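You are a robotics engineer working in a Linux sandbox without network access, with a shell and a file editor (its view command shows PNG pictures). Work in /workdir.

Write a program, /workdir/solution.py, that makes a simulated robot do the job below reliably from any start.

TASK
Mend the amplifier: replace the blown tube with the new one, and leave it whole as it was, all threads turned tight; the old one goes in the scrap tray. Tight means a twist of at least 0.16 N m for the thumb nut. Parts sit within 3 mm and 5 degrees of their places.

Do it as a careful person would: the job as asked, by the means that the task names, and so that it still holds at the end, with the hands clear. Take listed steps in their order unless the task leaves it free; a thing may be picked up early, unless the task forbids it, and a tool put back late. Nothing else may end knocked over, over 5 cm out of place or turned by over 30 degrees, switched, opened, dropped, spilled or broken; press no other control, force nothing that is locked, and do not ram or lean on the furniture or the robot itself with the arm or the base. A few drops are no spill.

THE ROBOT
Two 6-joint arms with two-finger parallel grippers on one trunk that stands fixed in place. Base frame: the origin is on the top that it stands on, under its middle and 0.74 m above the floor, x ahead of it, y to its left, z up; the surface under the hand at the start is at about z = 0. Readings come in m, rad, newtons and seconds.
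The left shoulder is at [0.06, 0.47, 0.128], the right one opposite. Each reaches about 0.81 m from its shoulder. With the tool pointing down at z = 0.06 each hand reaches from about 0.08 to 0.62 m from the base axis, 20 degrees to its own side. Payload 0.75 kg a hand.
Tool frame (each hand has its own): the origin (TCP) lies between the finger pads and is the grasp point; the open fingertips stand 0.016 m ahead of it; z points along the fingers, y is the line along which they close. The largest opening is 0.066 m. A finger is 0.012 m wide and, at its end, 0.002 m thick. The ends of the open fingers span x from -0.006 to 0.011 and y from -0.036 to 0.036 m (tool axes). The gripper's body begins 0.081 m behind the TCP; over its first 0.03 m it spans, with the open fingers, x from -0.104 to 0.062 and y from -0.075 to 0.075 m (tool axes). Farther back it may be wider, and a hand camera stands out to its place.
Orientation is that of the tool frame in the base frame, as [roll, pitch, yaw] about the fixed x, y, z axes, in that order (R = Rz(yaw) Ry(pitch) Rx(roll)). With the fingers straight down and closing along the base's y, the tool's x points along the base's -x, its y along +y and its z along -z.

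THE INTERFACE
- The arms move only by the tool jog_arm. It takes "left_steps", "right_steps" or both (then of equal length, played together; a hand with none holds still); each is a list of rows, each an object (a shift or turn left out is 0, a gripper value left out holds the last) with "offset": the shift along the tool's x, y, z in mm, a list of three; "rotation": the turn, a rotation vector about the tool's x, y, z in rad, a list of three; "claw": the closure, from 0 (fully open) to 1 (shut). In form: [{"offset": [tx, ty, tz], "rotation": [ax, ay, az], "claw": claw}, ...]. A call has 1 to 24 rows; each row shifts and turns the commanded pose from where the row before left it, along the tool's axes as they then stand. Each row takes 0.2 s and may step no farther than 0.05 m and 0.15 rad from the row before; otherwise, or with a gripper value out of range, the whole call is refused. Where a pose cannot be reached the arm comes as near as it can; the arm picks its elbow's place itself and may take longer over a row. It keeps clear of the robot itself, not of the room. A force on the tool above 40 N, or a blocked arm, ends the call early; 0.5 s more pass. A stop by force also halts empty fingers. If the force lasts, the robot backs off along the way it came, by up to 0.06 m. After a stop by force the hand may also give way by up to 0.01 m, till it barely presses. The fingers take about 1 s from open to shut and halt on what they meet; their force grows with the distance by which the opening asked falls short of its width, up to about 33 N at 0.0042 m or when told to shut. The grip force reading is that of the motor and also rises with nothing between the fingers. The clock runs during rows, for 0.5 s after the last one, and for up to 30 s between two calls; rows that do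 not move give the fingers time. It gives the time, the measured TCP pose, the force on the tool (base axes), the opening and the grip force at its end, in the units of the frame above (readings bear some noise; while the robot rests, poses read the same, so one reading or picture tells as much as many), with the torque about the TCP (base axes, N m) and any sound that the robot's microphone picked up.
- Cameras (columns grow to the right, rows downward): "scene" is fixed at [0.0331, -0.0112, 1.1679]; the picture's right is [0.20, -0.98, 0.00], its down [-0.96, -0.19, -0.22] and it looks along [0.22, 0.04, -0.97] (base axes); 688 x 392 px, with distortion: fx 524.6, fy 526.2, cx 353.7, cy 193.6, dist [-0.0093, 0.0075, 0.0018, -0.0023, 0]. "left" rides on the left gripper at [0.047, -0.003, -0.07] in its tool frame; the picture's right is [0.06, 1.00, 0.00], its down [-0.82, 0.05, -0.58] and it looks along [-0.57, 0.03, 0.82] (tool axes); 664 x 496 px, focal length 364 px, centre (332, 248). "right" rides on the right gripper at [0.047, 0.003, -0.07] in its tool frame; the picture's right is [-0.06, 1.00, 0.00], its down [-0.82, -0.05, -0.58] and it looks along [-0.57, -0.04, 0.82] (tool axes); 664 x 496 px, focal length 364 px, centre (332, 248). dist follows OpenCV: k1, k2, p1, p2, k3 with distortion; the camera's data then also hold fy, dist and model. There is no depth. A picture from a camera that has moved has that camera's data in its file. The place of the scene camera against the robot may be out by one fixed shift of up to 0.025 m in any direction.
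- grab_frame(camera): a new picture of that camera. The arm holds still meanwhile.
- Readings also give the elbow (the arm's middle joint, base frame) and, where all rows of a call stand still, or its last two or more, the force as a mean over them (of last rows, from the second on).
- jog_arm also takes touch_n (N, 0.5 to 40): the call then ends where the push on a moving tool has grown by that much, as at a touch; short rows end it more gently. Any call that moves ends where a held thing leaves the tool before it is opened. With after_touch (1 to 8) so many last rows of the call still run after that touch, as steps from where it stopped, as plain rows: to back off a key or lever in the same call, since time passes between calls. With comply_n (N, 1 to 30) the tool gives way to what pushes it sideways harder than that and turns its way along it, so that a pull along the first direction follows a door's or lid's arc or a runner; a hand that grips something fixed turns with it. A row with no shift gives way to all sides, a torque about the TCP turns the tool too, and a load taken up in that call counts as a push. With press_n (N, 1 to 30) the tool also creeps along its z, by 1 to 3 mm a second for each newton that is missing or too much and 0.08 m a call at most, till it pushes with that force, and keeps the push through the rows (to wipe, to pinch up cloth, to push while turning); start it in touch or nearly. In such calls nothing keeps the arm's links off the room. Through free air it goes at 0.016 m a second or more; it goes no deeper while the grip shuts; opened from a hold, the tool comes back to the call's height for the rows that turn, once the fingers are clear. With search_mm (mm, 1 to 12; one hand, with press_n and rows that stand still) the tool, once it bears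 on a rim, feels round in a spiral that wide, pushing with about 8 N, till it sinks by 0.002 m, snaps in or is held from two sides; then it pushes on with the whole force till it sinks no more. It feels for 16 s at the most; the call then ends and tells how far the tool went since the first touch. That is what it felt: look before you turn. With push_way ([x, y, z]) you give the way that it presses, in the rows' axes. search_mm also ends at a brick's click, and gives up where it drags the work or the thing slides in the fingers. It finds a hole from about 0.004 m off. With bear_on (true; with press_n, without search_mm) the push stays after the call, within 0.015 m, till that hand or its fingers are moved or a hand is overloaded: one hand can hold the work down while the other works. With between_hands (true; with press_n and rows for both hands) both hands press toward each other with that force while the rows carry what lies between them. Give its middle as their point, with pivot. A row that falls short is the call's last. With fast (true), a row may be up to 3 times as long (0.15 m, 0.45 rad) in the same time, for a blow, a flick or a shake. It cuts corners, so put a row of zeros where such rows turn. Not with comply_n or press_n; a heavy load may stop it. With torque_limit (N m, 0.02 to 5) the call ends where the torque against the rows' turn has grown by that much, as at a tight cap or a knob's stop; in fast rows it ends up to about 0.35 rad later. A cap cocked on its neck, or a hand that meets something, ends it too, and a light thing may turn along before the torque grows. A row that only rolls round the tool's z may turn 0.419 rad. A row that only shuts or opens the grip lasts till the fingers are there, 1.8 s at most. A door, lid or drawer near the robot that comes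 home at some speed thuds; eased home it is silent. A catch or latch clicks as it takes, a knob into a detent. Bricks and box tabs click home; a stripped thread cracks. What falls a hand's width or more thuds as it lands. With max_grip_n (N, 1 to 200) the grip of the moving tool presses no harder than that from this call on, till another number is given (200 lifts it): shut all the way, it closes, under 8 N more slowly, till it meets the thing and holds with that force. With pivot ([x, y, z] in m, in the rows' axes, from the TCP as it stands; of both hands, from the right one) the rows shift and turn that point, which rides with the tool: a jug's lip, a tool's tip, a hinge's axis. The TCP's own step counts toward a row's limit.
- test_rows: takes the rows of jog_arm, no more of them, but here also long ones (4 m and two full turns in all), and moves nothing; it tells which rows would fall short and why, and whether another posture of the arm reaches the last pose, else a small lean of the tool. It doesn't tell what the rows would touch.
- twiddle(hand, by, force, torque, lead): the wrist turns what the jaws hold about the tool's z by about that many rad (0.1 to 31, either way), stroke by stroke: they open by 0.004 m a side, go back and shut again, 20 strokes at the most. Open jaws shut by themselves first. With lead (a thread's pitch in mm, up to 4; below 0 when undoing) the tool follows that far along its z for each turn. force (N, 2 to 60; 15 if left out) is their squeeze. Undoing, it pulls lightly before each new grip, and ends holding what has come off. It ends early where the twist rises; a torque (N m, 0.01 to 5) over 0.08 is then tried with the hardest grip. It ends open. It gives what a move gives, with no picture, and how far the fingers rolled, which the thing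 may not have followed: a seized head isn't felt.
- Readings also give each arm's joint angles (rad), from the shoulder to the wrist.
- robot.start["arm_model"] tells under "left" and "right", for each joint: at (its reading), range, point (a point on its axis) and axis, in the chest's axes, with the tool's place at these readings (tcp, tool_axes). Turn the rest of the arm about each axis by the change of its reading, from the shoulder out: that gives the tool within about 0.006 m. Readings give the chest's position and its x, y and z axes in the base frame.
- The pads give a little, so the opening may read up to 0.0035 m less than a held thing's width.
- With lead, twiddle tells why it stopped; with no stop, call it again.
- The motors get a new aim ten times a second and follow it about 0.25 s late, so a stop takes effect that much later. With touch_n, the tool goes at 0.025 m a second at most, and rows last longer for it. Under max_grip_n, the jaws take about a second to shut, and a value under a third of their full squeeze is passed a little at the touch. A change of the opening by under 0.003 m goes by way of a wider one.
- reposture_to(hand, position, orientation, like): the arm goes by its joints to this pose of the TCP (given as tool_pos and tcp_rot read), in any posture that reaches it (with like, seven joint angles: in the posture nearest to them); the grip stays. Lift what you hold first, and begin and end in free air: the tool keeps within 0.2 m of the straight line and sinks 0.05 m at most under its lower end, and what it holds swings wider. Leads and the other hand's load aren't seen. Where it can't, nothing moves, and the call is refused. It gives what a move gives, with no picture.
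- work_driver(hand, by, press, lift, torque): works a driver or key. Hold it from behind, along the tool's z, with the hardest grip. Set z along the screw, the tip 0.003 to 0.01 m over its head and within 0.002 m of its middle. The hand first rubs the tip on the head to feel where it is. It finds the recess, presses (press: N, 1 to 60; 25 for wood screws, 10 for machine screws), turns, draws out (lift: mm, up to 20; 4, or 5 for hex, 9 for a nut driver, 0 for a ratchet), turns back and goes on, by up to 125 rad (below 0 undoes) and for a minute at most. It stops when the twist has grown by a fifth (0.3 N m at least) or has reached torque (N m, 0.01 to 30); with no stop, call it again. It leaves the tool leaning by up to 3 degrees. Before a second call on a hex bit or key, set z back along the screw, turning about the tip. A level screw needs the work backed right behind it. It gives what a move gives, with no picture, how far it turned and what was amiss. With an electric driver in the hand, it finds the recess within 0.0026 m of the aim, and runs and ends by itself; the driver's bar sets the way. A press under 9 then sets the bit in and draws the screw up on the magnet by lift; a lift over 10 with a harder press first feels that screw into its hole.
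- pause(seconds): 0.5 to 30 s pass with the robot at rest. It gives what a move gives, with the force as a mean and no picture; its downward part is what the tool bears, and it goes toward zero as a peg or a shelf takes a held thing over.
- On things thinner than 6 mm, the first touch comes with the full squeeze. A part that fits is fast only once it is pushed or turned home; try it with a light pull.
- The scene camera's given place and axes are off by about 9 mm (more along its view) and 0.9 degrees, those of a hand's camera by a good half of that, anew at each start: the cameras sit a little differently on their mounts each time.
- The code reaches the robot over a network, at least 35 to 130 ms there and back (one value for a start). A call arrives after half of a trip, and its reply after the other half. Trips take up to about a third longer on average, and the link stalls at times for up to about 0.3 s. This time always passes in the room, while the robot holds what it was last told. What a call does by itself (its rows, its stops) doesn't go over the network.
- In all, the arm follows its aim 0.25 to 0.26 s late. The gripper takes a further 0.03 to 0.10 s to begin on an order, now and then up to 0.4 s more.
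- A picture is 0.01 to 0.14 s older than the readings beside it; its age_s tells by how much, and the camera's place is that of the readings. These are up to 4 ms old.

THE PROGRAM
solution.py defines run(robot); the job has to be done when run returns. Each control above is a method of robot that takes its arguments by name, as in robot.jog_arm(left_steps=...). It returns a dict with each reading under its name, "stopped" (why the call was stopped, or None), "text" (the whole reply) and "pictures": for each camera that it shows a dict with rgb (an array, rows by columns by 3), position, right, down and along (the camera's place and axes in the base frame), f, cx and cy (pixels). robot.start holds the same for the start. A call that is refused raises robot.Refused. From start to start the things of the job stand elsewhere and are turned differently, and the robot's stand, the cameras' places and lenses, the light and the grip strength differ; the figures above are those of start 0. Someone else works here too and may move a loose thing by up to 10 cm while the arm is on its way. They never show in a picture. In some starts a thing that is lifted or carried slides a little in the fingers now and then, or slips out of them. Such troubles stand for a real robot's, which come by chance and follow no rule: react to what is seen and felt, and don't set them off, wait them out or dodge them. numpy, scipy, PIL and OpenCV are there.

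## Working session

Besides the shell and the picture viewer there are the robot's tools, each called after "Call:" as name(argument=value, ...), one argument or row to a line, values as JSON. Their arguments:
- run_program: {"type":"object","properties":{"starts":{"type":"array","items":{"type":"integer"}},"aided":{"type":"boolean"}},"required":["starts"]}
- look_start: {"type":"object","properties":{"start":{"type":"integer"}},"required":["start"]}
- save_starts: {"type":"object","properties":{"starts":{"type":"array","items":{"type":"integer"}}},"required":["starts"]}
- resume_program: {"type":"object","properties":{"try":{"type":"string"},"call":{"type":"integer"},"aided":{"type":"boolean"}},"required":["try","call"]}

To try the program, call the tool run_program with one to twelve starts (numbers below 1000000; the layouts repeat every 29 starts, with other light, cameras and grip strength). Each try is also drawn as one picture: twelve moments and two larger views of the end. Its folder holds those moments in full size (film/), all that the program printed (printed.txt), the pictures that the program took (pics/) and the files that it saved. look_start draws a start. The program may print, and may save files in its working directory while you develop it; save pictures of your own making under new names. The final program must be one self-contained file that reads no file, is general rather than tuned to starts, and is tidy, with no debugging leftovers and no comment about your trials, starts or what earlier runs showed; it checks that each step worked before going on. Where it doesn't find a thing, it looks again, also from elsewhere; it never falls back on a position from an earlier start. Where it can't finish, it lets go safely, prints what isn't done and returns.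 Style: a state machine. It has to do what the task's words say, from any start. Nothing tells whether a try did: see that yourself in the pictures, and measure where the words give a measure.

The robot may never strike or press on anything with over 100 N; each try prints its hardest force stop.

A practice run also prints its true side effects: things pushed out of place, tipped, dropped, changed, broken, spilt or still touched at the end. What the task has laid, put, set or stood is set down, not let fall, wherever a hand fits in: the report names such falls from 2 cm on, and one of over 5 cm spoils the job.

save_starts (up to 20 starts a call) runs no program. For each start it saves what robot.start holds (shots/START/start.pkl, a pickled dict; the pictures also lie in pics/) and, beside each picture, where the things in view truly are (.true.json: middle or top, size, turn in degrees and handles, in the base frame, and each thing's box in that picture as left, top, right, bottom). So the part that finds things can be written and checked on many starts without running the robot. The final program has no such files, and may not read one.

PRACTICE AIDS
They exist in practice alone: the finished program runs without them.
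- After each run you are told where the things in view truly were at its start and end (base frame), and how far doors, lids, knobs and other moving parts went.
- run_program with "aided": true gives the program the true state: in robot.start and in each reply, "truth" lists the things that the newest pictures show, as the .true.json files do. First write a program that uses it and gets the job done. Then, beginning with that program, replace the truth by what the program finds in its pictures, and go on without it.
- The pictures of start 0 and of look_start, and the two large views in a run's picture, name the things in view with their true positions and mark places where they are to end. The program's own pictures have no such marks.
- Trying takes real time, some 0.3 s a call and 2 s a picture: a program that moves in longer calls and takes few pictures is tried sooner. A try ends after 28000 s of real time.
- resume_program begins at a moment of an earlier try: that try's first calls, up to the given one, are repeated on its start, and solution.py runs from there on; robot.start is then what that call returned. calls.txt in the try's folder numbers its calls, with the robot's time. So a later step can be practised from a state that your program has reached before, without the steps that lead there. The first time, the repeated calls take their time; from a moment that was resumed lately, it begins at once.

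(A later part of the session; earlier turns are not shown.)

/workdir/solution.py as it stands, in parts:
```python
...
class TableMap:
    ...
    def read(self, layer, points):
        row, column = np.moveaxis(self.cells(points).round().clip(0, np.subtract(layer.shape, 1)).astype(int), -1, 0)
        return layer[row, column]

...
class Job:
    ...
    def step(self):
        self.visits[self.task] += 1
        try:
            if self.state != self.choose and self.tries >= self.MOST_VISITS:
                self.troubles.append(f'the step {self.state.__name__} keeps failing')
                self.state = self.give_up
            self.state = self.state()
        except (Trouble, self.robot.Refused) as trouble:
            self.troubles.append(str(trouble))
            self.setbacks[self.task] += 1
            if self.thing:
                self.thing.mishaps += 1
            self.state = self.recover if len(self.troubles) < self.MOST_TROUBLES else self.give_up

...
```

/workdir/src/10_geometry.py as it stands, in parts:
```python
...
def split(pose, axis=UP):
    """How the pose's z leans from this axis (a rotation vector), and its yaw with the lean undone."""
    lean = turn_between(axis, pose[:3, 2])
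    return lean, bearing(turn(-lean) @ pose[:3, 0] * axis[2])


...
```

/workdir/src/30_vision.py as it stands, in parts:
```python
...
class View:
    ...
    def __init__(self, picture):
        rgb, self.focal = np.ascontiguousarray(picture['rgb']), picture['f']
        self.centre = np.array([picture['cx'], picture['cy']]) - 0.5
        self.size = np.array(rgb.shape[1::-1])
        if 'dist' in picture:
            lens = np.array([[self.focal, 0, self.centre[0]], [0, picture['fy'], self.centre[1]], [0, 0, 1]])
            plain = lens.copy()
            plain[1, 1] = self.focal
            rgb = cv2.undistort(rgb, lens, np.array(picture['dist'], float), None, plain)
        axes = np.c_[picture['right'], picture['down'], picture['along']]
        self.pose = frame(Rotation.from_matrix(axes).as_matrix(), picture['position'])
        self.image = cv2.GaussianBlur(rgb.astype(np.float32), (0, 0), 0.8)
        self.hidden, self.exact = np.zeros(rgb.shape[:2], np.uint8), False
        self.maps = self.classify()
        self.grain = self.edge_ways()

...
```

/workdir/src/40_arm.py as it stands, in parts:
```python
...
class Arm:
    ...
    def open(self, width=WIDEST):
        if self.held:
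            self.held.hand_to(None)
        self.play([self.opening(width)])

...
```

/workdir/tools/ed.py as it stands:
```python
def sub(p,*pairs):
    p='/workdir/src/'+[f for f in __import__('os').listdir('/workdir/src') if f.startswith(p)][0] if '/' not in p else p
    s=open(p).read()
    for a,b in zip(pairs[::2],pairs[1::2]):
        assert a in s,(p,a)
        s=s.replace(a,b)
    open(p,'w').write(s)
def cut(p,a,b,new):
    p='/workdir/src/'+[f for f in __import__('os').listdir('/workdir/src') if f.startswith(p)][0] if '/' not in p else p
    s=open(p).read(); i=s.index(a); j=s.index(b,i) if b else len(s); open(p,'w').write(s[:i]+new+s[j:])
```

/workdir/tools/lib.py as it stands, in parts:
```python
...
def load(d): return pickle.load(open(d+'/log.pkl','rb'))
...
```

View /workdir/runs/037_start2014/film.png

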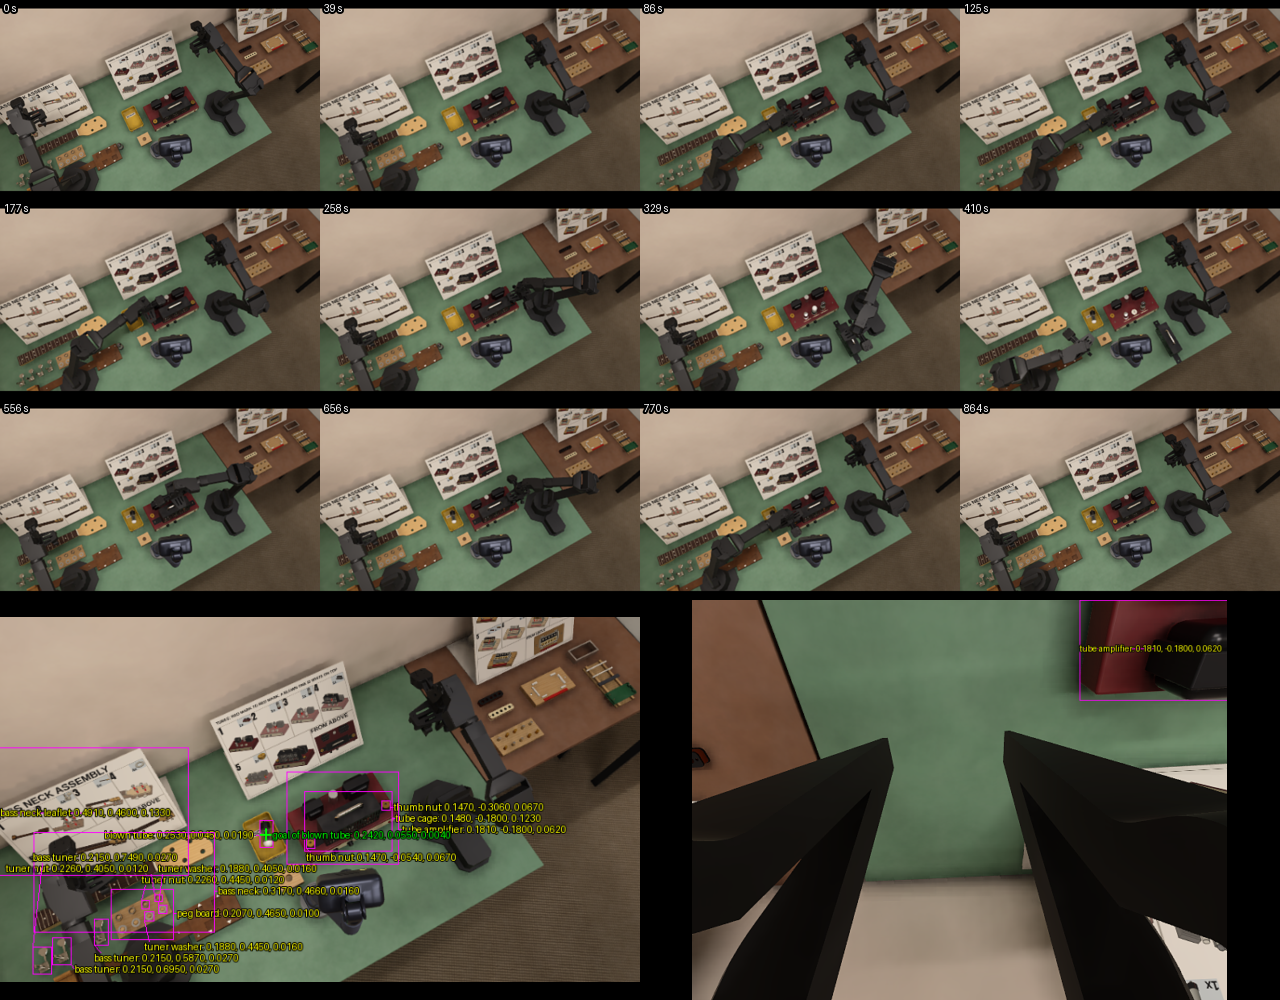

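```bash
cd /workdir && cat > tools/seat.py <<'E'
# seat.py RUN:ampx,ampy ... : last right-camera picture over the socket before the cage is fetched, the watcher's picture, and the end view
import sys,glob,json,cv2,numpy as np
rows=[]
for a in sys.argv[1:]:
    r,p=a.split(':'); amp=np.array([*map(float,p.split(','))])/1000; d=glob.glob('/workdir/runs/'+r)[0]
    js=[(f,json.load(open(f))) for f in sorted(glob.glob(d+'/pics/*.json')) if 'true' not in f]
    scenes=[i for i,(f,j) in enumerate(js) if 'scene' in f]
    near=[i for i,(f,j) in enumerate(js) if 'right' in f and i>scenes[-1]-40 and np.linalg.norm(np.array(j['position'][:2])-amp-(-0.047,0))<0.02 and j['position'][2]<0.26]
    i=near[-1]; k=next(k for k in range(i,len(js)) if 'left' in js[k][0])
    ims=[cv2.imread(js[n][0][:-4]+'png') for n in (i,k)]+[cv2.imread(sorted(glob.glob(d+'/film/*'))[-1])]
    ims=[cv2.resize((255*(im/255)**0.7).astype(np.uint8),(int(im.shape[1]*300/im.shape[0]),300),interpolation=cv2.INTER_AREA) for im in ims]
    row=np.hstack(ims); cv2.putText(row,r+' '+js[i][0][-14:-5],(3,14),0,0.5,(0,255,255),1); rows.append(row)
cv2.imwrite('/workdir/view/a.png',np.vstack(rows))
E
ls runs/037_start2014/film; python3 tools/seat.py 037_start2014:147,-180 037_start2021:247,-180 037_start2023:147,-80 037_start2019:147,-80 2>&1 | tail -3
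```

```text
00_0s.png
01_39s.png
02_86s.png
03_125s.png
04_177s.png
05_258s.png
06_329s.png
07_410s.png
08_556s.png
09_656s.png
10_770s.png
11_864s.png
```

View /workdir/view/a.png

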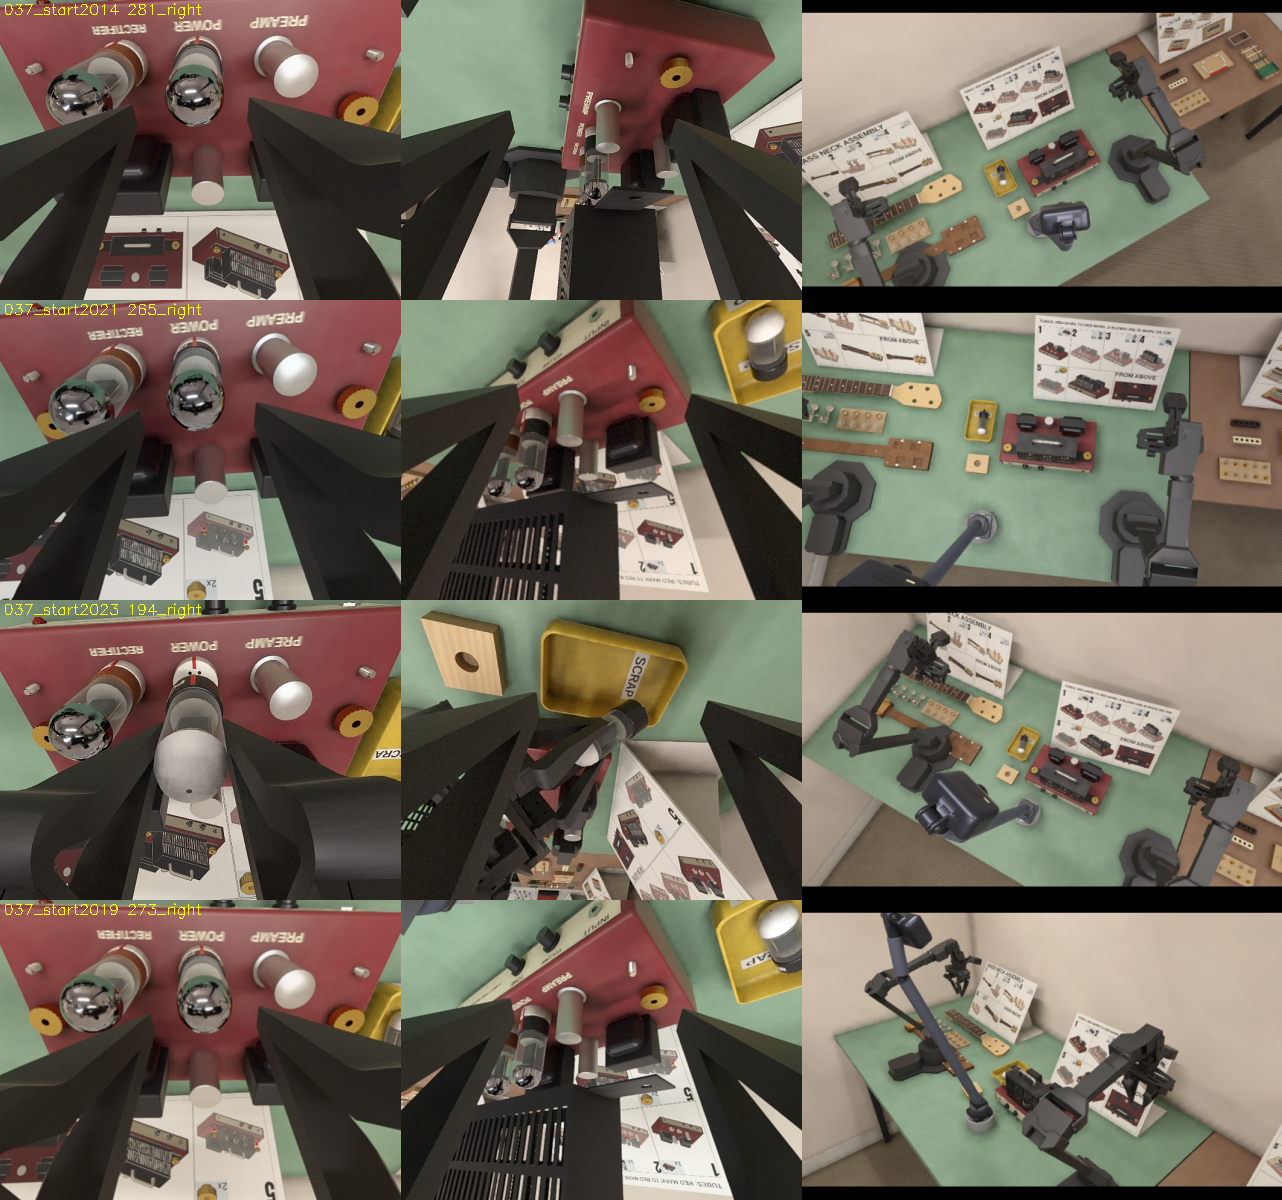

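```bash
cd /workdir && python3 - <<'E' 2>&1 | tail -20
import glob,json,cv2,numpy as np
def js(r): return [(f,json.load(open(f))) for f in sorted(glob.glob(f'runs/{r}/pics/*.json')) if 'true' not in f]
a=[f for f,j in js('037_start2023') if 'right' in f and int(f.split('/')[-1][:3])>230 and np.linalg.norm(np.array(j['position'][:2])-(0.1,-0.08))<0.045 and j['position'][2]<0.27]
print([f.split('/')[-1] for f in a])
b=[f for f,j in js('037_start2019') if 'right' in f][-1]
l=[f for f,j in js('037_start2023') if 'left' in f and f>a[-1]][0]
ims=[cv2.imread(f[:-4]+'png') for f in (a[-1],l,b)]
cv2.imwrite('view/a.png',cv2.resize((255*(np.hstack(ims)/255)**0.7).astype(np.uint8),None,fx=0.62,fy=0.62,interpolation=cv2.INTER_AREA))
E
```

```text
['285_right.json', '287_right.json', '298_right.json', '301_right.json']
```

View /workdir/view/a.png

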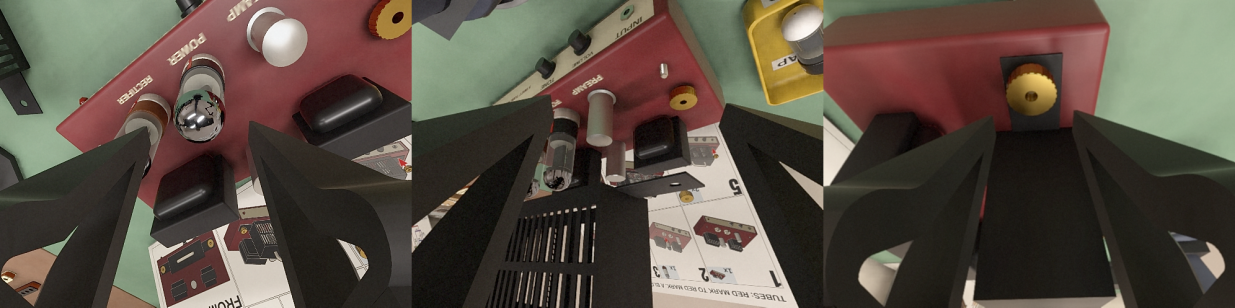

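```bash
cd /workdir
cat tools/tight; tools/tight '036*' 2>&1 | cut -c1-260 | tail -30
```

```text
#!/usr/bin/env python3
# twist sequences of each tightening
import sys,glob,re
for d in sorted(glob.glob('/workdir/runs/'+sys.argv[1])):
    for part in open(d+'/dev.txt').read().split('=== '):
        if part.split()[1:2]==['tighten_nut']:
            L=[l for l in part.split('\n') if ' Tz' in l]; k=next((i for i,l in enumerate(L) if 'grip_n=200' in l),None)
            if k is None: continue
            L=[l for l in L[k:] if float(re.search(r' w([\d.]+)',l)[1])<30]
            tz=[round(100*float(re.search(r'Tz(-?[\d.]+)',l)[1])) for l in L]; P=[[float(x) for x in re.search(r'\| \[([^\]]*)',l)[1].split()] for l in L]
            hd=[float(re.search(r'hd (-?[\d.]+)',l)[1]) for l in L]
            j=next((i for i,t in enumerate(tz) if t>=10),len(tz)); y=re.findall(r'TRUE-est\S+ \S+ \S+ yaw (-?\d+)',part)
            print(d.split('/')[-1][:3]+'/'+d.split('start')[-1],part.split()[2][0]+L[0].split()[2],'n%d'%j,*tz[j:],'| w',re.search(r' w([\d.]+)',L[-1])[1],'creep',[round(b-a) for a,b in zip(P[0],P[-1])],'z%.0f'%P[0][2],'roll%.0f'%((hd[0]-hd[-1])%360),'nut%.0f'%((int(y[0])-int(y[-1]))%360) if y else '')
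036/420 rr n20 12 8 13 12 15 19 18 15 14 28 33 25 25 | w 23.0 creep [-1, 0, 0] z82 roll136 nut135
036/420 ll n15 12 10 15 16 15 17 15 21 22 20 25 29 26 29 | w 22.6 creep [-1, 0, 0] z82 roll105 nut104
036/424 rr n18 13 16 21 23 28 32 25 33 | w 22.4 creep [0, 0, 1] z82 roll112 nut111
036/424 ll n22 20 16 17 22 20 22 27 25 27 | w 23.2 creep [-1, 0, 0] z82 roll137 nut135
036/433 rr n16 13 11 6 8 16 12 20 15 25 26 23 28 27 | w 22.7 creep [0, 0, -1] z82 roll118 nut116
036/433 ll n21 13 14 16 11 18 20 21 20 23 24 26 30 | w 23.0 creep [3, 1, -1] z81 roll136 nut133
036/439 rr n21 15 17 21 17 14 24 24 24 25 30 | w 23.2 creep [-2, -1, -1] z83 roll133 nut131
036/439 ll n18 13 17 12 12 19 16 20 22 26 30 26 29 | w 22.8 creep [-1, -1, 0] z83 roll120 nut118
036/443 rr n17 12 7 13 14 15 19 16 18 21 26 21 27 30 | w 22.7 creep [-1, -1, 0] z83 roll120 nut118
036/443 ll n20 13 12 16 17 18 19 20 22 18 25 26 27 36 | w 23.0 creep [0, 1, 0] z81 roll132 nut131
036/445 rr n22 20 18 23 23 26 30 31 | w 23.2 creep [-1, 0, -1] z83 roll134 nut132
036/445 ll n14 13 6 13 9 12 20 15 15 18 23 20 23 22 29 26 | w 22.4 creep [2, 1, 0] z81 roll109 nut105
```

```bash
cd /workdir && for d in runs/*/; do f=$d/dev.txt; [ -f $f ] || continue; inj=$(grep -c -E "^SALT" $d/solution.py); [ $inj -gt 0 ] && continue; g=$(grep -o -E "the [a-z ]+ left the fingers" $f | sort | uniq -c | tr -s ' \n' ' '); [ -n "$g" ] && echo $(basename $d) $g; done; ls runs | cut -c1-3 | uniq -c | tr -s ' \n' ' '
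```

```text
023_start121 2 the cage left the fingers 4 the left thumb nut left the fingers
023_start143 1 the right thumb nut left the fingers
024_start150 1 the right thumb nut left the fingers
025_start143 1 the left thumb nut left the fingers 1 the right thumb nut left the fingers
025_start219 1 the left thumb nut left the fingers
025_start227 1 the cage left the fingers
030_start214 1 the right thumb nut left the fingers
```

```bash
cd /workdir && python3 - <<'E' 2>&1 | tail
exec(open('tools/ed.py').read())
sub('80',"""            self.troubles.append(str(trouble))
            self.setbacks""","""            print(f'Trouble in the step {self.state.__name__}: {trouble}.')
            self.troubles.append(str(trouble))
            self.setbacks""")
E
tools/build final && cp solution.py old/final_v11.py && cp -r src old/src_v11 && diff old/final_v10.py solution.py
```

```text
1644a1645
>             print(f'Trouble in the step {self.state.__name__}: {trouble}.')
```

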